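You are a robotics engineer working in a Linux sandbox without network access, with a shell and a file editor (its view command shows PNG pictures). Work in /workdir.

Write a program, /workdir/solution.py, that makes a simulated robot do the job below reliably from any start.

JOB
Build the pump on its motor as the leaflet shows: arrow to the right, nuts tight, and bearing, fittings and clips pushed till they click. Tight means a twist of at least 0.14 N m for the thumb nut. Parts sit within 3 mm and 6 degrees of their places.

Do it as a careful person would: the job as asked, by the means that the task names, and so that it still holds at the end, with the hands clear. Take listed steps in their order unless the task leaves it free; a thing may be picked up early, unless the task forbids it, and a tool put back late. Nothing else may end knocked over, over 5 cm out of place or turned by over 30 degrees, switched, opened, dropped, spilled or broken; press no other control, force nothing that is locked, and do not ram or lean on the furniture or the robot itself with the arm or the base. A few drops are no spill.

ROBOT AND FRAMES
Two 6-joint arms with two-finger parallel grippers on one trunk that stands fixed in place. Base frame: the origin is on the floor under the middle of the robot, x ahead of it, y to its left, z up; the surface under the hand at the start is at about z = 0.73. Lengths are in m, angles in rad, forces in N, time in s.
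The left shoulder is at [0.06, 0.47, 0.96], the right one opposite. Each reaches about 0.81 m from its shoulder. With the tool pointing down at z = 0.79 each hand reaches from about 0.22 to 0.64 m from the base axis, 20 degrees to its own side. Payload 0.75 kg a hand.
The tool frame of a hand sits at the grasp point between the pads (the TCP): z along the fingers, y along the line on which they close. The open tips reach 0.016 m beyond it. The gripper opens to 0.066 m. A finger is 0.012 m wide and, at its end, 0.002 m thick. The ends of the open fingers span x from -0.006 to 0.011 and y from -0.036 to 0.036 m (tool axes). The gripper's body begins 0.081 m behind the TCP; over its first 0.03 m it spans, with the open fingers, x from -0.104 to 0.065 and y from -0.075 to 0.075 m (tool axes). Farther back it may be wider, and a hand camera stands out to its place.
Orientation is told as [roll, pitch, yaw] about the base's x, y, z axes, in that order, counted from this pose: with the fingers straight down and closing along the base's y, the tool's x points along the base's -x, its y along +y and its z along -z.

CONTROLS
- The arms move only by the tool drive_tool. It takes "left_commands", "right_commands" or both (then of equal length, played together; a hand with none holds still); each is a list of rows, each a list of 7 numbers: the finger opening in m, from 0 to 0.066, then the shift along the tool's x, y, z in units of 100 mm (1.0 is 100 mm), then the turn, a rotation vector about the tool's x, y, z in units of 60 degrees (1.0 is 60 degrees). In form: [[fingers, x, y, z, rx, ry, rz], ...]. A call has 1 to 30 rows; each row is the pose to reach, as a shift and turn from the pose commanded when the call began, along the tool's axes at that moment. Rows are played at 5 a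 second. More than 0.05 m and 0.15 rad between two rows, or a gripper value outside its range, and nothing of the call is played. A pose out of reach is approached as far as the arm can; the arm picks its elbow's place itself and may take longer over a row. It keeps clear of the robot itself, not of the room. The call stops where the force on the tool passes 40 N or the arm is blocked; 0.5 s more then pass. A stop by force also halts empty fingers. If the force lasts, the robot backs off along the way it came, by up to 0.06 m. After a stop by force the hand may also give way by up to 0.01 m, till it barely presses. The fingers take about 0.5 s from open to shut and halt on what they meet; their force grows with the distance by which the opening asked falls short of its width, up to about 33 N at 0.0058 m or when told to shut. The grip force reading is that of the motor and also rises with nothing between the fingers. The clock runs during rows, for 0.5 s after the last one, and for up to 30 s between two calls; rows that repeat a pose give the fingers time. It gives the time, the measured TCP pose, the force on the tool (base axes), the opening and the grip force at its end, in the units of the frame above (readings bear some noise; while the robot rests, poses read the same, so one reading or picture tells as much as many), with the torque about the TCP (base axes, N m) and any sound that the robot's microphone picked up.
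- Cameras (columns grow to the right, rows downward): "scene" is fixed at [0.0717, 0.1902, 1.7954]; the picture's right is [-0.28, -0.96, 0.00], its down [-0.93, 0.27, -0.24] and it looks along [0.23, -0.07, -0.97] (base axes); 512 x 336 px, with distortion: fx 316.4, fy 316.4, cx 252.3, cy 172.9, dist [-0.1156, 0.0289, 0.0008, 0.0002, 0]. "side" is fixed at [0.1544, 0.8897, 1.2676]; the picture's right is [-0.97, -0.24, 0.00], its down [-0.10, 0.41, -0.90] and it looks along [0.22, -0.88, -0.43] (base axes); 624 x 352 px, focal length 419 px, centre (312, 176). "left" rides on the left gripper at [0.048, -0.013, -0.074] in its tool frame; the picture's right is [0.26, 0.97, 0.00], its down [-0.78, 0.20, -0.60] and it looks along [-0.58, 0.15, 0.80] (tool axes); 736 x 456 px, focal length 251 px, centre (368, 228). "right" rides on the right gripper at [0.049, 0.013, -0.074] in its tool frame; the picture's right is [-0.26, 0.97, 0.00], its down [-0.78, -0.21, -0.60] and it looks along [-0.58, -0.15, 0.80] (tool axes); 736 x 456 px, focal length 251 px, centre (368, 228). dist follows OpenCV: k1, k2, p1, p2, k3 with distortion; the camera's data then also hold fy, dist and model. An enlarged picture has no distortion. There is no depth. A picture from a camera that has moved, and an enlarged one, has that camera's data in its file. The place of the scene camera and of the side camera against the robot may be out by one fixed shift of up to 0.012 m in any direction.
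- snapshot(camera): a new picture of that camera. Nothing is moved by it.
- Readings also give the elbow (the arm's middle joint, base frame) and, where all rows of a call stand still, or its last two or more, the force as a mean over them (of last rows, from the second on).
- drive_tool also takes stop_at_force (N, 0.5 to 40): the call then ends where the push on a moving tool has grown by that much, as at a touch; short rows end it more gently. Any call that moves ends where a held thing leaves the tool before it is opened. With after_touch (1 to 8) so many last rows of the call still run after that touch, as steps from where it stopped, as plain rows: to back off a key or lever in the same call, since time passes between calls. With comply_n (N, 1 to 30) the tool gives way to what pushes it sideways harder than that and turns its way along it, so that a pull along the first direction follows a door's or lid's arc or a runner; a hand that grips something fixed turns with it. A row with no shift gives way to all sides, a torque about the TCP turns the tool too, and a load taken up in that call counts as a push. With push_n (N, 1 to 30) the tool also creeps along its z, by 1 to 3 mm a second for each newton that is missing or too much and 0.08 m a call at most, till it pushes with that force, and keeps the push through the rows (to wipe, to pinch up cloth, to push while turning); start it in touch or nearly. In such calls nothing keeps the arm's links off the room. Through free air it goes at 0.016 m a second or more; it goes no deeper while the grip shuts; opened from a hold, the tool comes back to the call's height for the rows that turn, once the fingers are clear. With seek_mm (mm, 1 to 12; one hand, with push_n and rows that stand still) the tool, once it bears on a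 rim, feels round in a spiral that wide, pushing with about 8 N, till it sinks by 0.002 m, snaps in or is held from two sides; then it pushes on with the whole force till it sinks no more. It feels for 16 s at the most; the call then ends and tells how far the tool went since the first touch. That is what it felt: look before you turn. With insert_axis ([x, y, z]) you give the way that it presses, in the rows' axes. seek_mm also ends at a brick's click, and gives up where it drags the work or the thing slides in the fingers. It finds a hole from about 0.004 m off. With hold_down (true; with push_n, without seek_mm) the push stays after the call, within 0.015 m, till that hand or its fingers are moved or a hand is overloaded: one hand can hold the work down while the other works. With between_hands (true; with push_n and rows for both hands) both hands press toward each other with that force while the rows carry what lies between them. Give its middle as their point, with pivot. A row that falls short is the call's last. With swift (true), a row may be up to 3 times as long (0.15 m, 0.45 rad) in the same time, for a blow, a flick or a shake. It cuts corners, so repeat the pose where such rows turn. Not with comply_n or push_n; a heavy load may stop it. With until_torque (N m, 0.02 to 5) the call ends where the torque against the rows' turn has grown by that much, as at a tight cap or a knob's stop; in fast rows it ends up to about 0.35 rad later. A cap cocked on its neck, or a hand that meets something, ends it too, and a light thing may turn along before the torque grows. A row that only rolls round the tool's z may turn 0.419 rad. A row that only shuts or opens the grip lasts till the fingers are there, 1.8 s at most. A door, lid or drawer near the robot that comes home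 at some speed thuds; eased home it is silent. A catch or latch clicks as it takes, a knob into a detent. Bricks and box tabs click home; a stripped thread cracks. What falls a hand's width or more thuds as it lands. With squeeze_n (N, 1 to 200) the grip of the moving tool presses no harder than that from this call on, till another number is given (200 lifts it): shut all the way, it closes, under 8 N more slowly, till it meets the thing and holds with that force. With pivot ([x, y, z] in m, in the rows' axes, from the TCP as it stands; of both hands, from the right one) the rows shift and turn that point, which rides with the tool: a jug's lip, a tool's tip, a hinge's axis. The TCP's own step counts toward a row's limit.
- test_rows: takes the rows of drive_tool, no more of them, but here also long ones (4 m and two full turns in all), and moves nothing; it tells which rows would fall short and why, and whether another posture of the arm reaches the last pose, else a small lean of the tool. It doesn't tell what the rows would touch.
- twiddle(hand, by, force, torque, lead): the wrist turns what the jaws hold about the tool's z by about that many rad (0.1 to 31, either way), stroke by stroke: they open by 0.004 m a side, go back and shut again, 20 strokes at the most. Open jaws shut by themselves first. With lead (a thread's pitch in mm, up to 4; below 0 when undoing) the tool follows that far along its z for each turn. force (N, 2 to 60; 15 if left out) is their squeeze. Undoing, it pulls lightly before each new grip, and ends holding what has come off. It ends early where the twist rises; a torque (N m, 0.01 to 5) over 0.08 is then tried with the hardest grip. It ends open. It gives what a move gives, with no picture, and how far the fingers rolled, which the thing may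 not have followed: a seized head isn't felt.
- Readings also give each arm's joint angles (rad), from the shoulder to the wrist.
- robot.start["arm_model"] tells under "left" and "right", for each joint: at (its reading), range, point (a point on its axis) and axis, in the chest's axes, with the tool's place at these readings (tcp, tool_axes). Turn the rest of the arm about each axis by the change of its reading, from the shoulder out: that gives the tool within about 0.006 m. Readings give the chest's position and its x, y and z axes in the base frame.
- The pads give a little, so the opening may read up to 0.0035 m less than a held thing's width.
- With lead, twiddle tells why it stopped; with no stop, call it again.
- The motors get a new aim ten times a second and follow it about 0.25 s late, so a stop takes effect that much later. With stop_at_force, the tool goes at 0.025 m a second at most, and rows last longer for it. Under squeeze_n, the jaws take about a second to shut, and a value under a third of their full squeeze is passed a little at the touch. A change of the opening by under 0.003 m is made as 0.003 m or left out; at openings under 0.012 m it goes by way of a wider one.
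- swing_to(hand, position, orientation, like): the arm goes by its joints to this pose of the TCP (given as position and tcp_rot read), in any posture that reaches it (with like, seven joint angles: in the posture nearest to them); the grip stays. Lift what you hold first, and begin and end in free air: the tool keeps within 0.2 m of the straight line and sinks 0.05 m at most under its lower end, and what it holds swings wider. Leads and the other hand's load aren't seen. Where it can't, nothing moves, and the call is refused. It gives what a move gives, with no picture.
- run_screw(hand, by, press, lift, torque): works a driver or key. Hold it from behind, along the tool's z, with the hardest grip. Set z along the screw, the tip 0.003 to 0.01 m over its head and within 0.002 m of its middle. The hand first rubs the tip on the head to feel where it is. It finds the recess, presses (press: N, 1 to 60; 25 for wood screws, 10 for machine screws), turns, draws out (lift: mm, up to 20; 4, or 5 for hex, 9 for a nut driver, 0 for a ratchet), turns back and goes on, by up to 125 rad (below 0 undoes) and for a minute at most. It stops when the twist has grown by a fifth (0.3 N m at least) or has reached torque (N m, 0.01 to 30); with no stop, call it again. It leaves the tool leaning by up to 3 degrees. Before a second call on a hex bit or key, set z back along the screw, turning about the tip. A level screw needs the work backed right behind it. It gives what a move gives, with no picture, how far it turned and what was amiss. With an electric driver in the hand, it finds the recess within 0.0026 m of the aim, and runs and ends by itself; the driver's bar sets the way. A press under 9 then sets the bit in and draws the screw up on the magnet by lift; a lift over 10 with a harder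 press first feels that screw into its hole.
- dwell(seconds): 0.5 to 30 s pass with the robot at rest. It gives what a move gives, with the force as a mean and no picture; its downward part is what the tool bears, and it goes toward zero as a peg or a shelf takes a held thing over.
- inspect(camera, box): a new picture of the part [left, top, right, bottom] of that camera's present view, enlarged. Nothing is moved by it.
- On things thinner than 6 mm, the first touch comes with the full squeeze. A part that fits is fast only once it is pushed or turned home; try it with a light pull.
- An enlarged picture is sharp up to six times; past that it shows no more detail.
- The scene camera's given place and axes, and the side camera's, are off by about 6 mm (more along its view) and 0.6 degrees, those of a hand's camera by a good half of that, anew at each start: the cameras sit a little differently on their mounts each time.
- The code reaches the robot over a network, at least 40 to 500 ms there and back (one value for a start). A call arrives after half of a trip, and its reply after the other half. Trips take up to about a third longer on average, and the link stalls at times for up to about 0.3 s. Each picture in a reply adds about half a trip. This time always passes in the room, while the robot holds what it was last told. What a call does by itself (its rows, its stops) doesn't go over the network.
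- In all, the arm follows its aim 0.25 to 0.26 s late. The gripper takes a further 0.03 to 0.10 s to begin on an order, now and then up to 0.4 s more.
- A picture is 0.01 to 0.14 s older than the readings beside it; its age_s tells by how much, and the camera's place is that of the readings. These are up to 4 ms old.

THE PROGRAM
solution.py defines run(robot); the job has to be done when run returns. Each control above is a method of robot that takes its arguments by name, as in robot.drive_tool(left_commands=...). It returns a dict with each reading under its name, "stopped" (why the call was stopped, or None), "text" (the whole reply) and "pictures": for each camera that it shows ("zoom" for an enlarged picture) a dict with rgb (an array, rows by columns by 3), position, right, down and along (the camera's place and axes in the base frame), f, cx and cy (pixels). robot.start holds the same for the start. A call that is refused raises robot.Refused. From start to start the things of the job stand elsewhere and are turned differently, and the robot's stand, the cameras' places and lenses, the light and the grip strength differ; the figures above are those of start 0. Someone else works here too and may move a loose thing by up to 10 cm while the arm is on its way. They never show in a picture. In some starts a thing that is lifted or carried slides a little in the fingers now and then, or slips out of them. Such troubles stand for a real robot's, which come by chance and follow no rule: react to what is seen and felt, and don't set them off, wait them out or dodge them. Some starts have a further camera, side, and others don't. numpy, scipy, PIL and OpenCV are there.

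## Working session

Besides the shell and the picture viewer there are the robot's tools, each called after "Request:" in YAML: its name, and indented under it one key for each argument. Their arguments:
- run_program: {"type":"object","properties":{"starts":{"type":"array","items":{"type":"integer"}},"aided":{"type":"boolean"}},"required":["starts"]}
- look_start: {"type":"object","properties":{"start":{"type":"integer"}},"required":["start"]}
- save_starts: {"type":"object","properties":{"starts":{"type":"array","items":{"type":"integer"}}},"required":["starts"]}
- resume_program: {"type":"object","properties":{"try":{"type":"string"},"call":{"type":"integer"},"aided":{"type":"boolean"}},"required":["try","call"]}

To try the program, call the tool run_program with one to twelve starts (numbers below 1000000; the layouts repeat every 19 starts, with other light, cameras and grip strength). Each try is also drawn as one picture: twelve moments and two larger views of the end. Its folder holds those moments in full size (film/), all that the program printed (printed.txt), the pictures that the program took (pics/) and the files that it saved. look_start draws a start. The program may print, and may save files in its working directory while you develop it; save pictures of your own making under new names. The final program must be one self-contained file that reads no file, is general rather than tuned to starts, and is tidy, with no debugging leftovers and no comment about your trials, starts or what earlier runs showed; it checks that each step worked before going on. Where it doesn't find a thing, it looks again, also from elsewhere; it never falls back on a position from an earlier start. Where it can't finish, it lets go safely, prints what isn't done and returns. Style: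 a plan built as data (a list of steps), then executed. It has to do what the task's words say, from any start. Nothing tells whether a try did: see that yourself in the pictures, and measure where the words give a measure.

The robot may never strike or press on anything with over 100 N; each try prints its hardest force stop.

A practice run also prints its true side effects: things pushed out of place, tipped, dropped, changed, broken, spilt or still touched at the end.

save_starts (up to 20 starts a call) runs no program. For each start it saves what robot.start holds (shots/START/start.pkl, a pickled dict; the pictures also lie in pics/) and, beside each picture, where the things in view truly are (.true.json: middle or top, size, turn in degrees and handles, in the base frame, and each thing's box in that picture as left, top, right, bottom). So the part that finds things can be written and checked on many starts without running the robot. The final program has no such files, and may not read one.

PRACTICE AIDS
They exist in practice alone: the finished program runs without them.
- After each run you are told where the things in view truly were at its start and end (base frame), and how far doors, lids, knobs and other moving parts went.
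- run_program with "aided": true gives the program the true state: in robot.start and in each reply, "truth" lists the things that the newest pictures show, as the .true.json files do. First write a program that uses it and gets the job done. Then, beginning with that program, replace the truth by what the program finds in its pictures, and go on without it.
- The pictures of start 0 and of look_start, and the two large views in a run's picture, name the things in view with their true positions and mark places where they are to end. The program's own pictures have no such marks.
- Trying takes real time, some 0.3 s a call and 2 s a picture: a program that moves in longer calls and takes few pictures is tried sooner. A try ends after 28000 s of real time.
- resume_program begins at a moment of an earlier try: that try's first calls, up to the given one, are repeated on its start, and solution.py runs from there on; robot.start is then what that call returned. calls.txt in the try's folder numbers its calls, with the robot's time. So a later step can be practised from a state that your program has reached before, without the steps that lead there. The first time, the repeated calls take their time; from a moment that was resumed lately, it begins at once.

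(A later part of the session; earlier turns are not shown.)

```bash
cd /workdir && cat src/j_route.py src/k_work.py
```

```text
# ---------------------------------------------------------------- choosing grasps and ways

RELAY_COST = 2.0
HEADROOM, RUNG = 0.015, 0.02
CARRY_LEVEL, LEVELS = TABLE + 0.04, (0.79, 0.85, 0.925, 1.0, 1.06)
RELAY_SPOTS = [(0.29, 0.0), (0.25, 0.1), (0.25, -0.1), (0.36, 0.28), (0.36, -0.28)]


def penalty(value, good, bad):
    """Nothing from `good` on, one at `bad`, and endless beyond it."""
    share = np.maximum((good - value) / (good - bad), 0)
    return np.where(share <= 1, share ** 2, np.inf)


def discomfort(arm, tools):
    """How ill each tool pose suits the arm; endless where it can't take it."""
    angles, (low, high) = arm.posture_for(tools), arm.limits()
    room = (np.minimum(angles - low, high - angles) / END_ROOM).min(axis=-1)
    return (2 * penalty(arm.linkage.slack(tools), 0.04, 0.005) + penalty(room, 4.5, 1.2)
            + penalty(angles[..., 4], 0.6, 0.25) + np.nan_to_num(0.2 * angles[..., 3] ** 2 + 0.02 * angles[..., 5] ** 2))


def cheapest(costs):
    return tuple(int(k) for k in np.unravel_index(costs.argmin(), costs.shape))


def raised(pose, height):
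    return shift(z=height) @ pose


def within_reach(arm, tool):
    """The pose, drawn level toward the shoulder if the arm needs that."""
    for _ in range(60):
        if arm.linkage.slack(tool) > 0.015:
            break
        tool = moved(tool, unit((arm.linkage.shoulder - tool[:3, 3]) * (1, 1, 0)) * 0.01)
    return tool


class Place:
    """Placements of a part, each with its symmetric twins, and what every arm's grasps cost at them."""

    def __init__(self, bench, arms, kind, poses, lift, play, things=None, grasps=None, final=False, daring=0.0):
        self.bench, self.arms, self.grasps, self.play, self.things = bench, arms, grasps or kind.grasps, play, things
        self.approach = [*(lift * k / 3 for k in (1, 2, 3)), *(lift + 0.025 * k * Z for k in (1, 2, 3, 4))]
        self.daring = daring
        self.poses, self.clouds = np.array(poses)[:, None] @ spins(kind.folds), {}
        self.tools = self.poses[None] @ np.array([inv(grasp.pose) for grasp in self.grasps])[:, None, None]
        usable = self.tools[..., 2, 2] < 0.05
        tools = self.tools[usable]
        widths = np.broadcast_to(np.array([g.width + play for g in self.grasps])[:, None, None], usable.shape)[usable]
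        lowest = (tools[:, 2, 3] - TABLE + (tools[:, 2, :3] @ PALM.vertices().T).min(axis=1) - PALM_MARGIN,
                  tools[:, 2, 3] - TABLE + (tools[:, 2, :3] @ fingers(0).vertices().T).min(axis=1)
                  - widths / 2 * np.abs(tools[:, 2, 1]))
        lean = np.arctan2(-tools[:, 2, 0], -tools[:, 2, 2])
        cost = (penalty(lowest[0], 0.02, 0.002) + penalty(lowest[1], 0.003, 0.001) + (lean - 0.35) ** 2
                + tools[:, 2, 1] ** 2 + 15 * final * np.maximum(np.abs(lean) - 0.73, 0) ** 2)
        for bad in bench.shunned:
            cost += 1.5 * ((np.linalg.norm(tools[:, :3, 3] - bad[:3, 3], axis=1) < 0.02)
                           & ((tools[:, :3, :3] * bad[:3, :3]).sum(axis=(1, 2)) > 2.8))
        usable[usable], tools, cost = np.isfinite(cost), tools[np.isfinite(cost)], cost[np.isfinite(cost)]
        self.cost = np.full((len(arms), *usable.shape), np.inf)
        for costs, arm in zip(self.cost, arms):
            costs[usable] = cost + np.maximum(discomfort(arm, tools), 0.5 * discomfort(arm, shift(*lift) @ tools))
        if final:
            self.cost += np.array([grasp.clumsy for grasp in self.grasps])[:, None, None]
        self.best, self.checked = self.cost.min(axis=3), set()

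    def twin(self, stance):
        return int(self.cost[stance].argmin())

    def confirm(self, stance):
        """Adds the cost of nearby obstacles to the best twin of (arm, grasp, placement); true if that was known."""
        (a, g, m), s = stance, self.twin(stance)
        if (*stance, s) in self.checked:
            return True
        without = self.things[m] if self.things else None
        if without not in self.clouds:
            self.clouds[without] = self.bench.obstacles(without)
        width, room = self.grasps[g].width, np.inf
        for offset, play in [(0 * Z, -0.002), *((offset, self.play) for offset in (0 * Z, *self.approach))]:
            if room > -self.daring:
                room = min(room, self.bench.clearance(self.arms[a], moved(self.tools[g, m, s], offset),
                                                      min(width + play, WIDEST), self.clouds[without]))
        self.cost[a, g, m, s] += (2 + 2000 * self.daring) * penalty(room, 0.005, 0.0003 - self.daring)
        self.best[stance] = self.cost[stance].min()
        self.checked.add((*stance, s))
        return False

    def describe(self, stance):
        """The stance's arm, grasp and pose of the part."""
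        return self.arms[stance[0]], self.grasps[stance[1]], self.poses[stance[2], self.twin(stance)]

    def choice(self):
        """The cheapest stance of all, if there is one."""
        while np.isfinite(self.best.min()):
            stance = cheapest(self.best + np.array([grasp.cost for grasp in self.grasps])[:, None])
            if self.confirm(stance):
                return self.describe(stance)
        return None


class Leg:
    """One carry: which arm takes which thing by which grasp, and where it rests it if it can't go to its seat."""

    def __init__(self, arm, grasp, pose, thing, rest=None, cost=0.0, daring=0.0):
        self.arm, self.grasp, self.pick, self.thing = arm, grasp, pose @ inv(grasp.pose), thing
        self.rest, self.cost, self.daring = rest, cost, daring


def first_leg(source, seat, relays=None):
    """The first carry of the cheapest way from the source to the seat, with up to two rests on the table."""
    grip = np.array([grasp.cost for grasp in source.grasps])[:, None]
    while True:
        onward = [seat.best + grip]
        for _ in range(2 if relays else 0):
            resting = (relays.best + onward[-1].min(axis=2, keepdims=True)).min(axis=(0, 1)) + RELAY_COST
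            onward.append(relays.best + resting + grip)
        totals = [source.best + costs.min(axis=2, keepdims=True) for costs in onward]
        rests = int(np.argmin([total.min() for total in totals]))
        if not np.isfinite(totals[rests].min()):
            return None
        stances = [(source, cheapest(totals[rests]))]
        for left in range(rests, -1, -1):
            a, g, _ = stances[-1][1]
            m = int(onward[left][a, g].argmin())
            stances.append((relays if left else seat, (a, g, m)))
            if left:
                stances.append((relays, (*cheapest(relays.best[..., m] + onward[left - 1].min(axis=2)), m)))
        if all([place.confirm(stance) for place, stance in stances]):
            (_, start), (_, end) = stances[:2]
            return Leg(*source.describe(start), source.things[start[2]], relays.describe(end)[2] if rests else None,
                       totals[rests].min())


def relay_poses(bench, kind):
    """Resting poses on free spots of the table, no nearer to its edge than things were found."""
    spots = GRID[54:300:7, 220:-220:7, :2].reshape(-1, 2)
    spots = spots[spots[:, 0] > bench.nearest + 0.02]
    room = cKDTree(bench.obstacles()[:, :2]).query(spots)[0] - kind.radius
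    costs = [np.linalg.norm(spots - wanted, axis=1) + 0.2 * penalty(room, 0.05, 0.008) for wanted in RELAY_SPOTS]
    return [shift(*spots[cost.argmin()], TABLE) @ yaw @ rest
            for cost in costs for rest in kind.rests for yaw in kind.yaws(rest)]


class Way:
    """Finds a hand's way to a pose: straight up, across over whatever lies between, and straight down."""

    def __init__(self, bench, arm):
        self.bench, self.arm, self.obstacles = bench, arm, bench.obstacles()
        hand = fingers(arm.opening).add(PALM)
        self.hand = (hand.add(arm.held.kind.shape, arm.held.pose) if arm.held else hand).vertices()

    def probe(self, posture):
        arm, tool = self.arm, self.arm.tool_at(posture)
        return posture, apply(tool, self.hand), self.bench.clearance(arm, tool, arm.opening, self.obstacles, arm.held)

    def room(self, postures):
        def between(a, b):
            stride, least = np.linalg.norm(a[1] - b[1], axis=1).max(), min(a[2], b[2])
            if stride < 0.008 or least < 0 or a[2] + b[2] - stride > 2 * HEADROOM:
                return least
            middle = self.probe((a[0] + b[0]) / 2)
            return min(between(a, middle), between(middle, b))
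        probes = [self.probe(posture) for posture in postures]
        return min(between(a, b) for a, b in zip(probes, probes[1:]))

    def lowest(self, tool):
        return apply(tool, self.hand)[:, 2].min()

    def climbs(self, goal):
        """The postures from either end up to the lowest level at which the way across is free."""
        arm, ways = self.arm, []
        tools, ends = (arm.tool(), goal), [arm.posture(), arm.posture_for(goal)]
        if np.isnan(ends).any():
            raise Setback("out of reach")
        tightest = np.clip([self.probe(end)[2] for end in ends], (-1, 0), HEADROOM)
        least = max(self.lowest(tool) for tool in tools) if arm.held else 0
        for level in (least, *(level for level in LEVELS if level > least)):
            rises = [level - self.lowest(tool) for tool in tools]
            tops = [within_reach(arm, raised(tool, rise)) if rise > 0 else tool for tool, rise in zip(tools, rises)]
            try:
                up, down = ([end, *arm.line(tool, top, RUNG)] for end, tool, top in zip(ends, tools, tops))
            except Setback:
                continue
            spare = [self.room(part) - min(room, 0.5 * room) + 0.001 for part, room in zip((up, down), tightest)]
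            ways.append((min(*spare, 0.5 * (self.room([up[-1], down[-1]]) - HEADROOM)), up, down))
            if ways[-1][0] >= 0:
                break
        spare, up, down = max(ways, key=lambda way: way[0], default=(-1, None, None))
        if spare < -0.005:
            raise Setback(f"no free way for the {arm.side} arm")
        return up, down

    def low(self, up, down):
        """The way across in short steps, sunk as near to the table as the things on it allow."""
        def depth(shaft):
            return len(list(itertools.takewhile(
                lambda posture: np.isfinite(posture).all() and self.probe(posture)[2] > HEADROOM, shaft[1:])))
        arm, level = self.arm, self.lowest(self.arm.tool_at(up[-1]))
        stride = np.linalg.norm(self.probe(up[-1])[1] - self.probe(down[-1])[1], axis=1).max()
        shafts = [[top, *(arm.posture_for(raised(arm.tool_at(top), rung - self.lowest(arm.tool_at(top))))
                          for rung in np.arange(level - RUNG, CARRY_LEVEL - RUNG / 2, -RUNG))]
                  for top in np.linspace(up[-1], down[-1], int(1.2 * stride / RUNG) + 2)[1:-1]]
        shafts = [up[::-1], *shafts, down[::-1]]
        depths = [depth(shaft) for shaft in shafts]
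        rungs = [len(up) - 1, *(min(depths[max(k - 1, 0):k + 3]) for k in range(len(shafts) - 1)), len(down) - 1]
        return [shaft[k] for shaft, a, b in zip(shafts, rungs, rungs[1:])
                for k in np.linspace(a, b, abs(b - a) + 1).round().astype(int)]


def travel(bench, arm, goal):
    """Takes the hand to the pose; with a load it goes slowly and low, so that what slips doesn't fall far."""
    way = Way(bench, arm)
    up, down = way.climbs(goal)
    if arm.follow(way.low(up, down) if arm.held else [*up[1:], up[-1], down[-1], *down[::-1]]):
        raise Setback(f"the {arm.side} arm was stopped on its way")
# ---------------------------------------------------------------- looking round, picking up and putting down

PICK_PLAY, RELEASE_PLAY = 0.010, 0.005
HOVER, DARING = 0.06, 0.005
MOTOR_LOOKS = [(0, 0.45, 0.3), (0.6, 0.4, 0.24), (-0.6, 0.4, 0.24), (0, 0.75, 0.23), (1.2, 0.2, 0.24), (0, 0.45, 0.22)]
TABLE_LOOKS = [(0.42, 0.1, 0.3), (0.3, 0.12, 0), (0.3, 0.2, -0.3), (0.3, 0.42, 0), (0.42, 0.42, 0.3)]


class Workshop:
    """The two arms, their eyes and the table, with the moves that all steps share."""

    def __init__(self, robot):
        self.robot, self.errors = robot, Errors()
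        self.arms = [Arm(robot, side, self.errors) for side in HANDS]
        self.eyes = Eyes(self.errors)
        self.bench = Bench(self.eyes)
        self.chance = np.random.default_rng(0)

    def parked(self, arm):
        return norm(arm.tool()[:3, 3] - PARKED[arm.side]) < 0.04

    def park(self, arm):
        if not self.parked(arm):
            travel(self.bench, arm, frame(FINGERS_DOWN, PARKED[arm.side]))

    def go(self, arm, tool):
        self.park(self.arms[arm is self.arms[0]])
        travel(self.bench, arm, within_reach(arm, tool))

    def look_at(self, arm, point, yaw=0.0, lean=0.45, distance=0.22):
        """Brings the hand's camera to bear on the point, turned by `yaw` from the way the shoulder sees it."""
        axes = leaning(heading(point - arm.linkage.shoulder) + yaw * arm.outward, lean)
        ray = axes @ arm.camera[:3, :3] @ unit([0, -0.42, 1])
        self.go(arm, frame(axes, point - ray * distance - axes @ arm.camera[:3, 3]))

    def look_round(self, arm, point):
        """Scans the table round the point from above."""
        self.look_at(arm, np.append(point[:2], TABLE), lean=0.1, distance=0.33)
        arm.grip(WIDEST)
        self.bench.scan(arm)

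    def calibrate(self):
        """Finds the fingers, the motor and the leaflet, and with them the errors of both arms."""
        for arm in self.arms:
            self.park(arm)
            self.eyes.find_fingers(arm)
            arm.grip(WIDEST)
        for arm, y in itertools.product(self.arms, (0.05, 0.16, -0.04)):
            self.go(arm, frame(FINGERS_DOWN, (0.37, y * arm.outward, 1.06)))
            found = self.eyes.spot_motor(arm)
            if found is not None:
                break
        else:
            raise Setback("the motor can't be found")
        self.errors.motor_guess = shift(*found[:2, 3], MOTOR_FOOT)
        glances = []
        for arm in self.arms:
            good = 0
            for look in MOTOR_LOOKS * 2:
                if good < len(MOTOR_LOOKS):
                    self.look_at(arm, apply(self.errors.motor(), 0.08 * Z), *look)
                    good += self.eyes.see_pump(arm, rough=good < 2).good
            if good < 3:
                raise Setback(f"the {arm.side} camera can't make out the motor")
            for y in (-0.05, 0.15):
                self.go(arm, frame(leaning(-0.26 * arm.outward, 0.7), (0.44, found[1, 3] + y * arm.outward, 1.04)))
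                glances.append(self.bench.glance(arm))
        self.bench.find_leaflet(glances)

    def survey(self, wanted=None):
        """Looks over the table, from other places each time, or just till it finds a thing of the wanted kind."""
        for arm in sorted(self.arms, key=lambda arm: abs(arm.tool()[1, 3])):
            for x, y, lean in TABLE_LOOKS:
                stray = self.chance.uniform(-1, 1, 3) * (0.06, 0.1, 0.5) * (wanted is not None)
                self.go(arm, frame(leaning(stray[2] - 0.26 * arm.outward, lean),
                                   (x + stray[0], y * arm.outward + stray[1], 1.04)))
                self.bench.scan(arm)
                if self.bench.of_kind(wanted):
                    return
        if wanted is None:
            self.bench.nearest = min([self.bench.nearest, *(thing.middle()[0] for thing in self.bench.things)])

    def search_pump(self, kind):
        """Looks with either hand for a part that has come to lie on the pump."""
        for arm in sorted(self.arms, key=self.parked):
            self.look_at(arm, apply(self.errors.motor(), 0.15 * Z), self.chance.uniform(-0.5, 0.5), 0.2, 0.2)
            if self.bench.search_pump(arm, kind):
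                return

    def choose(self, kind, seats, lift):
        """The next carry for a part of this kind on its way to one of the seats."""
        for search in (self.survey, self.search_pump):
            if not self.bench.of_kind(kind):
                search(kind)
        things = [thing for thing in self.bench.of_kind(kind) if thing.is_perched()] or self.bench.of_kind(kind)
        if not things:
            for thing in self.bench.things:
                thing.sure = False
            raise Impasse(f"no {kind.name} can be found")
        poses = [self.bench.resting(thing) for thing in things]
        source = Place(self.bench, self.arms, kind, poses, HOVER * Z, PICK_PLAY, things)
        seat = Place(self.bench, self.arms, kind, seats, lift, RELEASE_PLAY, final=True)
        leg = first_leg(source, seat)
        if leg is None or leg.cost > RELAY_COST:
            relays = Place(self.bench, self.arms, kind, relay_poses(self.bench, kind), HOVER * Z, PICK_PLAY)
            leg = first_leg(source, seat, relays)
        leg = leg or self.makeshift(things[0], poses[0])
        log("LEG", kind.name, leg.arm.side, round(leg.grasp.lean / DEG), leg.rest is None or leg.rest[:3, 2:].T,
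            round(leg.cost, 2), leg.thing.middle() * 1000, leg.daring)
        return leg

    def makeshift(self, thing, pose):
        """A way to get an ill-placed thing out at all, though the hand may brush what is beside it."""
        choice = Place(self.bench, self.arms, thing.kind, [pose], HOVER * Z, PICK_PLAY, [thing],
                       thing.kind.makeshifts, daring=DARING).choice()
        if choice is None:
            self.bench.things.remove(thing)
            raise Impasse(f"there is no way to take the {thing.kind.name}")
        return Leg(*choice, thing, daring=DARING)

    def reach_round(self, leg):
        """Brings the open fingers round the thing; gives how far it is off their middle."""
        arm, thing, kind = leg.arm, leg.thing, leg.thing.kind
        hold = inv(self.bench.resting(thing)) @ leg.pick
        self.go(arm, raised(leg.pick, HOVER))
        arm.grip(leg.grasp.width + PICK_PLAY)
        self.bench.scan(arm, around=thing.middle(), radius=0.15)
        if thing not in self.bench.things:
            self.look_round(arm, thing.middle())
            raise Setback(f"the {kind.name} has been moved")
        self.bench.see(arm, thing)
        if self.bench.clearance(arm, thing.pose @ hold, arm.opening, self.bench.obstacles(thing)) < -0.002 - leg.daring:
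            raise Setback(f"something is in the way of the {kind.name}")
        for height in (0.025, 0, 0, 0):
            if arm.glide(raised(thing.pose @ hold, height)):
                raise Setback(f"the hand was stopped on its way to the {kind.name}")
            self.bench.see(arm, thing, 0.002)
            miss = apply(inv(arm.tool()) @ thing.pose @ hold, TIP) - TIP
            log("   miss", miss * 1000)
            if np.all(np.abs(miss) < (0.0015, 0.002, 0.0012)) or not height and norm(miss) > 0.012:
                break
        if np.any(np.abs(miss) > 0.004):
            raise Setback(f"the fingers don't get round the {kind.name}")
        return miss[1] + leg.grasp.tip[1]

    def pick(self, leg):
        arm, thing, kind = leg.arm, leg.thing, leg.thing.kind
        with self.bench.attempt(leg.pick):
            aside = self.reach_round(leg)
        pose = kind.twin(inv(arm.tool()) @ thing.pose, leg.grasp.pose)
        gentle = leg.grasp.width - kind.squash if kind.squash else 0
        arm.grip(gentle - 0.008 * thing.is_perched())
        log("   grip", arm.opening)
        self.bench.things.remove(thing)
        arm.carry(Thing(kind, shift(y=-aside) @ pose, leg.grasp.width))
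        arm.glide(raised(arm.tool(), max(MOTOR_FOOT + STUD_TOP + 0.03 - thing.middle()[2], 0.04)
                         if thing.is_perched() else 0.04))
        if thing.is_perched():
            arm.grip(gentle)
        if not self.eyes.see_load(arm):
            raise Setback(f"the {kind.name} can't be made out in the fingers")
        log("   held", gap(arm.held.pose, pose) * KK, gap(arm.held.pose, leg.grasp.pose) * KK)

    def let_go(self, arm, play=RELEASE_PLAY):
        arm.grip(arm.held.width + play)
        held = arm.held
        arm.carry(None)
        return Thing(held.kind, arm.tool() @ held.pose)

    def put_down(self, arm, pose):
        self.go(arm, raised(pose @ inv(arm.held.pose), 0.03))
        self.eyes.see_load(arm)
        arm.glide(raised(pose @ inv(arm.held.pose), -0.0005), 0.005, free=False)
        self.bench.enter(self.let_go(arm, PICK_PLAY))
        arm.glide(raised(arm.tool(), HOVER))

    def holder(self):
        return next((arm for arm in self.arms if arm.held), None)

    def stance(self, arm, poses, lift, play):
        """The best of the poses for the held part, turned as suits the hand; None if none will do."""
        choice = Place(self.bench, [arm], arm.held.kind, poses, lift, play, grasps=[arm.held],
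                       daring=0.0018).choice()
        return None if choice is None else choice[2]

    def set_aside(self, arm):
        """Puts the held part on a free spot; from a little above it, if the fingers stand out below the part."""
        for height in (0, 0.005, 0.012, 0.025):
            pose = self.stance(arm, raised(relay_poses(self.bench, arm.held.kind), height), HOVER * Z, PICK_PLAY)
            if pose is not None:
                return self.put_down(arm, pose)
        raise Setback(f"the {arm.held.kind.name} can't be put down")

    def fetch(self, kind, seats, lift):
        """Gets a part into a hand in a grasp that suits a seat on the motor; gives that hand and that seat."""
        for _ in range(5):
            if not self.holder():
                leg = self.choose(kind, self.errors.motor() @ seats, lift)
                self.pick(leg)
                if leg.rest is not None:
                    self.put_down(leg.arm, leg.rest)
                    continue
            arm = self.holder()
            pose = self.stance(arm, self.errors.motor() @ seats, lift, RELEASE_PLAY)
            if pose is not None:
                return arm, inv(self.errors.motor()) @ pose
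            self.set_aside(arm)
        raise Setback(f"the {kind.name} doesn't come to hand the right way")

    def regain(self):
        """After a setback: takes any push off the hands, and looks below one that has lost its part. What can't
        be made out in the fingers is put down."""
        for arm in self.arms:
            arm.ease()
            if arm.has_lost():
                lost = self.let_go(arm)
                self.look_round(arm, lost.middle())
                if norm((lost.middle() - self.errors.motor()[:3, 3])[:2]) < 0.07:
                    self.search_pump(lost.kind)
            elif arm.held and arm.held.unseen > 1:
                self.set_aside(arm)

    def trouble_with(self, action):
        """Runs the action; gives the trouble that it met, if any."""
        try:
            action()
        except (*TROUBLES, self.robot.Refused) as trouble:
            setback(self, trouble)
            return trouble
        return None

    def persist(self, action, remedy=None, patience=10):
        """Repeats the action, with the remedy after each setback, till it goes through."""
        while trouble := self.trouble_with(action):
            self.trouble_with(remedy or self.regain)
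            patience -= getattr(trouble, "weight", 1)
            if patience <= 0:
                raise Setback(str(trouble))

    def stand_down(self):
        """Puts down what a hand still holds and takes both hands out of the way."""
        if self.holder():
            self.set_aside(self.holder())
        for arm in self.arms:
            self.park(arm)
```

```bash
cd /workdir && cat src/l_join.py src/m_screw.py src/n_plan.py
```

```text
# ---------------------------------------------------------------- joining parts

CHECK_LOOKS = [(0, 0.6, 0.17), (0.7, 0.5, 0.17), (-0.7, 0.5, 0.17)]
PUSHES, STIR = (7, 12, 16, 20, 24, 28, 32), 0.4
ENTERED = 0.003
TRIES = [(0, 0), (0, 0), (0, 0), (1.3, 0), (-1.3, 0), (0, 1.2), (0, -1.2), (2.6, 0), (-2.6, 0)]


class Step:
    """A part of the pump: how it is joined, its seat on its parent, over what length it slides in and with what
    play (all in mm), and by how many degrees it may be turned in its seat."""

    def __init__(self, name, kind, joint, parent, seat, entry, play, axes=None, turned=(0,)):
        self.name, self.kind, self.joint, self.parent = name, kind, joint, parent
        self.seats = [frame(axes, np.multiply(seat, MM)) @ turn(angle * DEG * Z) for angle in turned]
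        self.entry, self.play = entry * MM, play * MM


class Joint:
    """The work on a part that is laid into its seat. Poses are in the motor's frame; every part goes in against
    its own z."""

    short = 0.0

    def __init__(self, shop, step):
        self.shop, self.eyes, self.step, self.kind = shop, shop.eyes, step, step.kind
        self.places = (self.eyes.built[step.parent].pose if step.parent else np.eye(4)) @ np.array(step.seats)
        self.seat = self.place = self.places[0]
        self.lead = max(step.entry + 0.015, (STUD_TOP + 0.01 - self.seat[2, 3]) * self.seat[2, 2])
        self.arm = min(shop.arms, key=lambda arm: norm((arm.tool() - self.world())[:3, 3]))
        self.inside, self.withdrawals = step.name in self.eyes.built, 0

    def world(self, distance=0.0, aside=(0, 0)):
        """The part's pose so far before its seat, in the base frame."""
        return self.shop.errors.motor() @ self.seat @ shift(*aside, distance)

    def tool(self, distance, aside=(0, 0)):
        return self.world(distance, aside) @ inv(self.arm.held.pose)

    def miss(self):
        """The step from the seat to the held part, in the seat's axes."""
        return gap(self.kind.twin(inv(self.world()) @ self.arm.tool() @ self.arm.held.pose, np.eye(4)), np.eye(4))

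    def look(self):
        """Sees the held part and the pump in one picture; gives the miss."""
        arm = self.arm
        view = self.eyes.pump_top(arm, self.kind, inv(self.shop.errors.motor()) @ arm.tool() @ arm.held.pose)
        if not self.eyes.see_load(arm, view) and (self.kind.squash or not self.inside):
            raise Setback(f"the {self.step.name} can't be made out in the fingers")
        self.eyes.see_pump(arm, view, guide=self.step.parent)
        log("   J", (self.miss() * KK).round(1), "F", arm.force.round(), tr(self.shop, self.kind.name.split()[-1], .83))
        return self.miss()

    def work(self):
        """Goes through the step, from wherever it has got to."""
        if not self.inside:
            self.fetch()
            self.shop.go(self.arm, self.tool(self.lead))
            with self.shop.bench.attempt(self.tool(self.short)):
                self.hover()
                self.enter()
        if self.arm.held:
            self.drive()
            self.release()
        self.finish()

    def recover(self):
        """Lets go of a part that has entered its seat or sticks there. Any other is drawn back, and every second
        time put down to be taken anew."""
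        if not self.inside:
            self.shop.regain()
        self.arm = arm = self.shop.holder() or self.arm
        if arm.held and not self.inside and norm(self.miss()[:3]) < self.lead + 0.01:
            back = moved(arm.tool(), self.world()[:3, 2] * (self.lead - self.miss()[2]))
            self.inside = bool(arm.glide(within_reach(arm, back), 0.005, free=False)) and self.miss()[2] < self.lead / 2
            self.withdrawals += 1
            if not self.inside and self.withdrawals % 2 == 0:
                self.shop.set_aside(arm)
        if arm.held and self.inside:
            self.release()

    def fetch(self):
        self.arm, pose = self.shop.fetch(self.kind, self.places @ shift(z=self.short), self.world()[:3, 2] * self.lead)
        self.place = min(self.places, key=lambda place: norm(gap(self.kind.twin(place, pose), pose)[3:]))
        self.seat = self.kind.twin(self.place, pose)

    def hover(self):
        """Holds the part where its way in begins."""
        for _ in range(4):
            if norm(self.look()[:2]) < 0.003:
                return
            self.arm.glide(self.tool(self.lead))
        raise Setback(f"the {self.step.name} can't be held over its place")

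    def line_up(self, aside):
        for _ in range(4):
            self.arm.friction.doubt()
            self.arm.glide(self.tool(self.step.entry + 0.005, aside), 0.006)
            miss = self.look()
            if norm(miss[:2] - aside) < 1.3 * self.step.play and norm(miss[3:]) < self.step.play / self.kind.radius:
                return

    def asides(self):
        """Where to try the part round its seat: mostly along the camera's view, where sight is least sure."""
        along = unit(apply(inv(self.world()) @ self.arm.tool(), self.arm.camera[:3, 3])[:2])
        return self.step.play * np.array(TRIES) @ np.array([along, (-along[1], along[0])])

    def enter(self):
        """Tries the part in its seat's mouth, against the last miss and a little to one side, till it goes in."""
        step, trim = self.step, np.zeros(2)
        for aside in self.asides():
            self.line_up(aside)
            for beyond in (0.005, 0.008, 0.012):
                self.arm.glide(self.tool(step.entry - beyond, aside + trim), 0.003, free=False)
                miss = self.look()
                depth = step.entry - miss[2] - 0.5 * self.kind.radius * norm(miss[3:5])
                if depth > ENTERED:
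                    self.inside = True
                    return
                if beyond > 0.005 and (self.kind.is_plate or depth < 0.001):
                    break
            trim = np.clip(trim + 0.6 * (aside - miss[:2]), -0.003, 0.003)
        raise Setback(f"the {step.name} doesn't go in")

    def lean(self, force):
        """Pushes on the held part, with the hand as it has to stand for the seat."""
        arm = self.arm
        return arm.press(-force * self.world()[:3, 2], (arm.tool() @ arm.held.pose)[:3, 3], self.tool(self.miss()[2]),
                         STIR * self.kind.is_plate)

    def drive(self):
        """Slides the part on to its seat."""
        if self.miss()[2] > 0.02:
            self.arm.glide(self.tool(0.011), 0.006, free=False)
            self.look()
        self.arm.glide(self.tool(-0.001), 0.003, free=False)
        for force in (4, 8, 10):
            if self.look()[2] < 0.0015:
                break
            self.lean(force)

    def release(self):
        arm = self.arm
        arm.ease()
        self.shop.let_go(arm)
        self.eyes.list_part(self.step.name, Thing(self.kind, self.place))
        arm.glide(raised(arm.tool(), 0.03))

    def check(self):
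        """Lists the part where it is seen, from elsewhere if need be; gives its distance from the seat."""
        name = self.step.name
        for arm, look in [(self.arm, None), *((arm, look) for look in CHECK_LOOKS for arm in self.shop.arms)]:
            if look:
                self.shop.look_at(arm, self.world()[:3, 3], *look)
            seen = self.eyes.see_built(arm, name, self.step.parent)
            if seen is not None:
                miss = gap(inv(self.place) @ seen, np.eye(4))
                log("   CHECK", name, miss * KK)
                step = (*np.clip(miss[:2], -0.0008, 0.0008), miss[2] * (miss[2] > 0.0015), 0, 0, miss[5])
                self.eyes.list_part(name, Thing(self.kind, self.place @ moved(np.eye(4), step)))
                return miss[2]
        self.eyes.list_part(name, None)
        self.inside = False
        self.shop.search_pump(self.kind)
        raise Setback(f"the {name} isn't seen in its place")

    def push(self, forces, done=lambda: False):
        """Pushes the part on with the fingertips, harder and harder."""
        shop, motor = self.shop, self.shop.errors.motor
        choice = Place(shop.bench, shop.arms, self.kind, [motor() @ self.eyes.built[self.step.name].pose],
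                       0.02 * self.world()[:3, 2], PICK_PLAY, grasps=self.kind.pushes).choice()
        if choice is None:
            raise Setback(f"no hand can push the {self.step.name}")
        arm, grasp, pose = choice[0], choice[1], inv(motor()) @ choice[2]
        self.arm = arm
        log("   PUSH", arm.side, grasp.lean / DEG, grasp.width)

        def tool(distance):
            return motor() @ pose @ shift(z=distance) @ inv(grasp.pose)

        def look():
            self.eyes.see_pump(arm, self.eyes.pump_top(arm, self.kind, pose), guide=self.step.parent)
            return apply(inv(motor() @ pose) @ arm.tool(), grasp.tip) - apply(inv(grasp.pose), grasp.tip)
        arm.grip(grasp.width + PICK_PLAY)
        shop.go(arm, tool(self.lead))
        miss = look()
        for distance in (0.003, 0.001, 0.001, 0.001):
            arm.friction.doubt()
            arm.glide(tool(distance), 0.006)
            miss = look()
            log("   tip", miss * 1000)
            if norm(miss[:2]) < 0.0012 and miss[2] < 0.004:
                break
        arm.grip(grasp.width)
        arm.glide(tool(-0.005), 0.002, free=False)
        miss = look()
        for force in forces:
            if arm.press(-force * self.world()[:3, 2], apply(arm.tool(), grasp.tip), tool(miss[2]),
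                         STIR * self.kind.is_plate) or done():
                break
            miss = look()
            log("   pushed", force, miss * 1000)
            if norm(miss[:2]) > 0.005:
                break
        arm.ease()
        arm.grip(grasp.width + PICK_PLAY)
        arm.glide(tool(0.025))

    def finish(self):
        if self.check() > 0.002:
            self.push((4, 8, 14))
            if self.check() > 0.0025:
                raise Setback(f"the {self.step.name} stands proud of its seat")


class Pressing(Joint):
    """A snug part with no room for the fingers beside it: it is set into its bore and pushed home from above."""

    short, loose = 0.003, False

    def drive(self):
        self.loose = True

    def finish(self):
        if self.loose:
            self.check()
            self.push((4, 8))
            self.loose = False
        super().finish()


class Draping(Joint):
    """The fingertips reach below the soft sheet, so it is let go a little above its seat."""

    short = 0.005

    def drive(self):
        self.arm.glide(self.tool(self.step.entry - 0.018), 0.004, free=False)
        self.look()
        for _ in range(3):
            hold = self.arm.held.pose
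            short = max(0.007 - apply(inv(hold), TIP)[2] + 0.005 * abs(hold[0, 2]), 0) + 0.002
            self.arm.glide(self.tool(short), 0.005, free=False)
            if self.look()[2] < short + 0.002:
                break


class Clicking(Joint):
    """A part that is pushed till it is heard to click."""

    def __init__(self, shop, step):
        super().__init__(shop, step)
        self.clicks = self.heard()

    def heard(self):
        return sum(arm.clicks for arm in self.shop.arms)

    def clicked(self):
        return self.heard() > self.clicks

    def drive(self):
        """Leans harder and harder on the part, till it clicks or the fingers slide on it."""
        arm = self.arm
        arm.glide(self.tool(-0.001), 0.003, free=False)
        limit = arm.tool()[:3, 3] @ self.world()[:3, 2] - max(self.look()[2], 0) - 0.006
        for force in PUSHES[:-2]:
            if self.clicked() or self.lean(force) or self.clicked() or arm.tool()[:3, 3] @ self.world()[:3, 2] < limit:
                break
            log("   leant", force)
            self.look()

    def finish(self):
        self.check()
        if not self.clicked():
            self.push(PUSHES, self.clicked)
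            self.check()
        if not self.clicked():
            raise Setback(f"the {self.step.name} doesn't click")
# ---------------------------------------------------------------- turning a nut

STROKE_STEP = 7 * DEG
STROKE_HOLDS = [Grasp(KNURL, lean * DEG).pose for lean in range(0, 43, 6)]
STROKE_OPENING = 0.03
PITCH, TURNS = 0.0008, 6.0
TIGHT, WRIST_FRICTION = 0.14, 0.025


class Turning(Joint):
    """The work on a thumb nut: strokes about its stud, which the hand makes at a lean where it must."""

    turns = TURNS

    def height(self):
        return PITCH * max(TURNS - self.turns, 0)

    def at(self, hold, angles, sunk=0.0):
        """The tool's poses for a hold on the nut, so far clockwise."""
        return self.world(self.height() - sunk) @ np.array([turn(-angle * Z) for angle in angles]) @ inv(hold)

    def passable(self, arm, hold, angles):
        """Which of the angles the arm can turn to with this hold, each from the one before it."""
        tools, obstacles = self.at(hold, angles), self.shop.bench.obstacles()
        free = (discomfort(arm, tools) < 2.2) & (arm.linkage.slack(tools) > 0.012)
        free[1:] &= ~(np.abs(np.diff(arm.posture_for(tools), axis=0)).max(axis=1) > 3 * STROKE_STEP)
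        free[free] = [self.shop.bench.clearance(arm, tool, STROKE_OPENING, obstacles) > 0.002 for tool in tools[free]]
        return free

    def sweep(self, arm, hold):
        """The angles of the longest stroke that the arm can make with this hold."""
        angles = np.arange(-2 * np.pi, 2 * np.pi, STROKE_STEP)
        free = self.passable(arm, hold, angles)
        runs = [list(run) for good, run in itertools.groupby(range(len(angles)), free.__getitem__) if good]
        return angles[max(runs, key=len, default=[])]

    def swing(self, hold, angles):
        """Turns the hand through the angles; it bears down on the nut till the thread must have taken."""
        tools = self.at(hold, angles, 0.003 * (self.turns < 1))
        self.turns += len(angles) * STROKE_STEP / (2 * np.pi)
        stopped = self.arm.follow(self.arm.posture_for(tools), free=False, settle=0)
        log("   twist", round(self.turns, 2), round(self.twist(), 3), self.arm.force, tr(self.shop)[-4:])
        return stopped

    def twist(self):
        """The torque with which the nut holds back the hand, from the wrist's last joint."""
        arm, axis = self.arm, self.arm.tool()[:3, 2]
        return arm.torque @ axis / (self.world()[:3, 2] @ axis) - WRIST_FRICTION

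    def fetch(self):
        super().fetch()
        self.turns = 0.0
        angles = self.sweep(self.arm, self.arm.held.pose)
        if len(angles) > 1:
            self.seat = self.seat @ turn(-angles[1] * Z)

    def drive(self):
        """Starts the nut on its thread, as far as the hand can turn it in the grasp that brought it."""
        hold, angles = self.arm.held.pose, np.arange(0, 2 * np.pi, STROKE_STEP)
        reached = np.logical_and.accumulate(self.passable(self.arm, hold, angles)[1:])
        if reached.any():
            self.swing(hold, angles[1:][reached])

    def take(self, hold, angle):
        """Shuts the fingers on the nut where a stroke begins."""
        arm = self.arm
        self.eyes.list_part(self.step.name, Thing(self.kind, self.place @ shift(z=self.height())))
        for _ in range(3):
            self.eyes.see_pump(arm, self.eyes.pump_top(arm, self.kind, self.place))
            tool = self.at(hold, [angle])[0]
            if norm(gap(arm.tool(), tool)[:3]) < 0.0025:
                break
            arm.friction.doubt()
            arm.glide(tool)
        arm.grip(0)
        if arm.opening < 0.015:
            raise Setback(f"the fingers don't find the {self.step.name}")

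    def stroke(self, hold, angles):
        """One stroke and the way back; gives the twists that were read once the nut held back."""
        arm, done, twists, stopped = self.arm, 1, [], None
        self.take(hold, angles[0])
        while done < len(angles) and len(twists) < 3 and not stopped:
            part = angles[done:done + (2 if twists else 12 if self.turns < TURNS - 0.6 else 4)]
            done += len(part)
            stopped = self.swing(hold, part)
            if not stopped and (twists or self.twist() > 0.1 and self.turns > TURNS - 1):
                twists.append(self.twist())
        arm.grip(STROKE_OPENING)
        if stopped:
            arm.glide(raised(arm.tool(), 0.02))
        if arm.follow(arm.posture_for(self.at(hold, angles[:done][::-1], -0.02 * bool(stopped))), settle=1):
            raise Setback(f"the hand was stopped beside the {self.step.name}")
        return twists

    def finish(self):
        """Turns the nut till two strokes out of three have read the twist that is asked for."""
        if self.turns < TURNS:
            self.check()
        self.arm, hold, angles = max(((arm, hold, self.sweep(arm, hold)) for arm in self.shop.arms for hold in STROKE_HOLDS),
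                                     key=lambda way: len(way[2]) * abs(way[1][2, 2]))
        log("   STROKES", self.arm.side, np.arccos(-hold[2, 2]) / DEG, len(angles))
        if len(angles) < 5:
            raise Setback(f"no hand can turn the {self.step.name}")
        self.arm.grip(STROKE_OPENING)
        self.shop.go(self.arm, raised(self.at(hold, angles[:1])[0], 0.025))
        twists, limit = [], max(self.turns, TURNS) + 2.5
        while sum(twist >= TIGHT for twist in twists[-3:]) < 2:
            if self.turns > limit:
                raise Setback(f"the {self.step.name} doesn't get tight")
            twists.append(max(self.stroke(hold, angles), default=0))
        self.arm.glide(raised(self.arm.tool(), 0.025))
        log("   TIGHT", np.round(twists, 3), self.turns)
        if self.check() > 0.003:
            raise Setback(f"the {self.step.name} stands proud of the cover")
# ---------------------------------------------------------------- the plan

CARTRIDGES = [Step(f"cartridge {k + 1}", CARTRIDGE, Pressing, "valve plate", (*bore, 4), 8, 0.9)
              for k, bore in enumerate(BORES[[0, 1, 3, 2]])]
NUTS = [Step(f"thumb nut {k + 1}", NUT, Turning, None, (*STUDS[stud], 158), 9, 0.8)
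        for k, stud in enumerate((0, 2, 1, 3))]

# A step that comes up a second time goes over a part that its neighbours may have loosened.
PLAN = [
    Step("bearing", BEARING, Clicking, None, (0, 0, 90), 11, 0.8),
    Step("bearing housing", HOUSING, Joint, None, (0, 0, 90), 77, 1.1),
    Step("diaphragm", DIAPHRAGM, Draping, None, (0, 0, 105), 55, 1.1),
    Step("valve plate", VALVE_PLATE, Joint, None, (0, 0, 116), 51, 1.1),
    *CARTRIDGES,
    *CARTRIDGES[:-1],
    Step("cover", COVER, Joint, None, (0, 0, 128), 39, 1.1, rot(-90 * DEG * Z)),
    *NUTS,
    *NUTS,
    *(Step(f"fitting {k + 1}", FITTING, Clicking, "cover", (30 * s, 0, 15), 10, 0.7, align(Z, s * X), (0, 30))
      for k, s in enumerate((1, -1))),
    *(Step(f"clip {k + 1}", CLIP, Clicking, "cover", (40 * s, 0, 6), 13, 0.5, rot(90 * DEG * Z))
      for k, s in enumerate((1, -1))),
]


def run(robot):
    shop, waiting = Workshop(robot), list(PLAN)
    try:
        shop.persist(shop.calibrate)
        shop.persist(shop.survey)
        while waiting:
            joint = waiting[0].joint(shop, waiting[0])
            shop.persist(joint.work, joint.recover)
            print(f"Fitted: {waiting.pop(0).name}")
    except Setback as trouble:
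        print(f"Stopped, as {trouble}. Not done: {', '.join(step.name for step in waiting)}")
    try:
        shop.persist(shop.stand_down, patience=3)
    except Setback as trouble:
        print(f"The hands aren't clear, as {trouble}")
```

```bash
cd /workdir && cat dev/o.sh; grep -n "clip 2" runs/055_start38/out.txt | grep -v "BEND\|MOVE" | grep "LEG\|held\|SETBACK\|grip\|ROBOT\|miss" | cut -c1-200 | head -70
```

```text
#!/bin/bash
# o.sh RUN [pattern to keep]
cut -c1-${W:-170} /workdir/runs/$1*/out.txt | grep -v '^\[[0-9]* [0-9]*s\] \(load\|sight\|  *\[\|patch\|scan\|zoom\|fingers\|spot\|ok \|[a-z_]* [0-9]* s=\)' | grep -v "${X:-want}" | sed 's/  */ /g'
```

```bash
cd /workdir && awk '/^\[15[6-9][0-9] |^\[16[0-9][0-9] |^\[17[0-3][0-9] /' runs/055_start38/out.txt | grep "LEG\|held\|SETBACK\|grip\|ROBOT\|miss\|mark" | cut -c1-220 | sed 's/  */ /g' | head -70; ls runs/055_start38/ | tr '\n' ' '
```

```text
[1562 3527s] LEG clip left 15 True 1.57 [273.18 -96.29 747.21] 0.0
[1573 3545s] miss [ 5.92 -0.58 25.38]
[1575 3547s] miss [-0.87 -1.73 0.88]
[1576 3548s] grip 0.0122
[1578 3551s] held [ 0.75 -0.5 -0.56 3.05 0.31 0.01] [-0.1 -2.09 0.31 2.8 0.35 0.17]
[1579 3555s] ROBOT drive_tool stopped in row 21 (left hand): the held thing left the tool; the commanded pose is now the measured one [('heard', 'thud')]
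[1579 3555s] STOP stopped in row 21 (left hand): the held thing left the tool; the commanded pose is now the measured one [ 0.99 0.76 0.79 -0.02 1.44 0.26] [ 0.89 0.71 0.72 -0.2 1.53 0.94]
[1579 3555s] SETBACK the left arm was stopped on its way
[1597 3586s] LEG clip left 15 True 1.61 [310.12 73.67 746.12] 0.0
[1606 3596s] miss [ 6.12 -1.06 25.2 ]
[1608 3598s] miss [-0.51 -0.95 0.42]
[1609 3599s] grip 0.0
[1610 3601s] SETBACK the clip isn't in the fingers
[1624 3626s] LEG clip right -165 True 0.0 [308.88 74.47 747.17] 0.005
[1632 3639s] miss [10.35 0.66 27.15]
[1634 3641s] miss [3.17 1.03 0.86]
[1636 3643s] miss [ 0.39 0.92 -0.27]
[1637 3645s] grip 0.0275
[1639 3648s] held [ 0.18 -0.88 0.12 -0.15 -0.41 -0.05] [ 0.6 0.01 -0.16 -0.21 -0.47 -0.03]
[1644 3662s] LEG clip right -165 True 0.0 [293.9 -3.74 746.54] 0.005
[1653 3674s] miss [ 4.18 -1.29 23.72]
[1655 3677s] miss [ 0.01 0.17 -0.59]
[1656 3678s] grip 0.0275
[1658 3682s] held [-0.14 -0.11 0.01 -0. -0.59 -0.19] [-0.19 0.04 -0.56 -0.09 -0.45 -0.45]
[1663 3692s] LEG clip right -165 True 0.0 [294.46 -1.58 747.56] 0.005
[1672 3704s] miss [ 7.46 0.56 24.31]
[1674 3707s] miss [ 0.18 -0.65 -0.12]
[1675 3708s] grip 0.0272
[1677 3711s] held [-0.69 0.55 0. -0.29 -0.26 -0.02] [-0.55 0.04 -0.1 0.03 -0.17 -0.02]
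[1682 3723s] LEG clip right -165 True 0.0 [293.93 -1.05 746.73] 0.005
[1691 3735s] miss [ 7.53 -0.37 24.14]
[1693 3737s] miss [-0.86 -0.3 -0.09]
[1694 3738s] grip 0.0272
[1696 3741s] held [ 0.27 0.3 0.03 -0.05 -0.19 -0.24] [-0.44 0.04 -0.1 0.04 -0.51 -0.23]
[1701 3753s] LEG clip right -165 True 0.0 [295.01 -1.6 747.12] 0.005
[1710 3764s] miss [ 8.72 -0.14 25.01]
[1712 3767s] miss [-0.4 0.11 -0.02]
[1713 3768s] grip 0.0275
[1715 3771s] held [ 0.17 -0.03 0.07 0.08 -0.45 -0.36] [-0.3 0.05 0.06 0.01 -0.28 -0.4 ]
[1720 3779s] SETBACK the clip doesn't come to hand the right way
[1721 3782s] LEG clip right -165 True 0.0 [293.24 -0.31 748. ] 0.005
[1730 3795s] miss [ 7.83 0.65 24.15]
[1732 3797s] miss [-0.6 0.99 -0.28]
[1733 3798s] grip 0.0275
[1735 3802s] held [ 0.38 -0.9 0.08 0.02 -0.04 -0.18] [-0.12 0.04 -0.22 -0.15 -0.25 -0.38]
calls.txt film film.png fits out.txt pics printed.txt solution.py state_bearing.pkl state_bearing_housing.pkl state_cartridge_1.pkl state_cartridge_2.pkl state_cartridge_3.pkl state_cartridge_4.pkl state_clip_1.pkl state_cover.pkl state_diaphragm.pkl state_fitting_1.pkl state_fitting_2.pkl state_setback1.pkl state_setback10.pkl state_setback11.pkl state_setback12.pkl state_setback13.pkl state_setback14.pkl state_setback2.pkl state_setback3.pkl state_setback4.pkl state_setback5.pkl state_setback6.pkl state_setback7.pkl state_setback8.pkl state_setback9.pkl state_survey.pkl state_thumb_nut_1.pkl state_thumb_nut_2.pkl state_thumb_nut_3.pkl state_thumb_nut_4.pkl state_valve_plate.pkl 
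```

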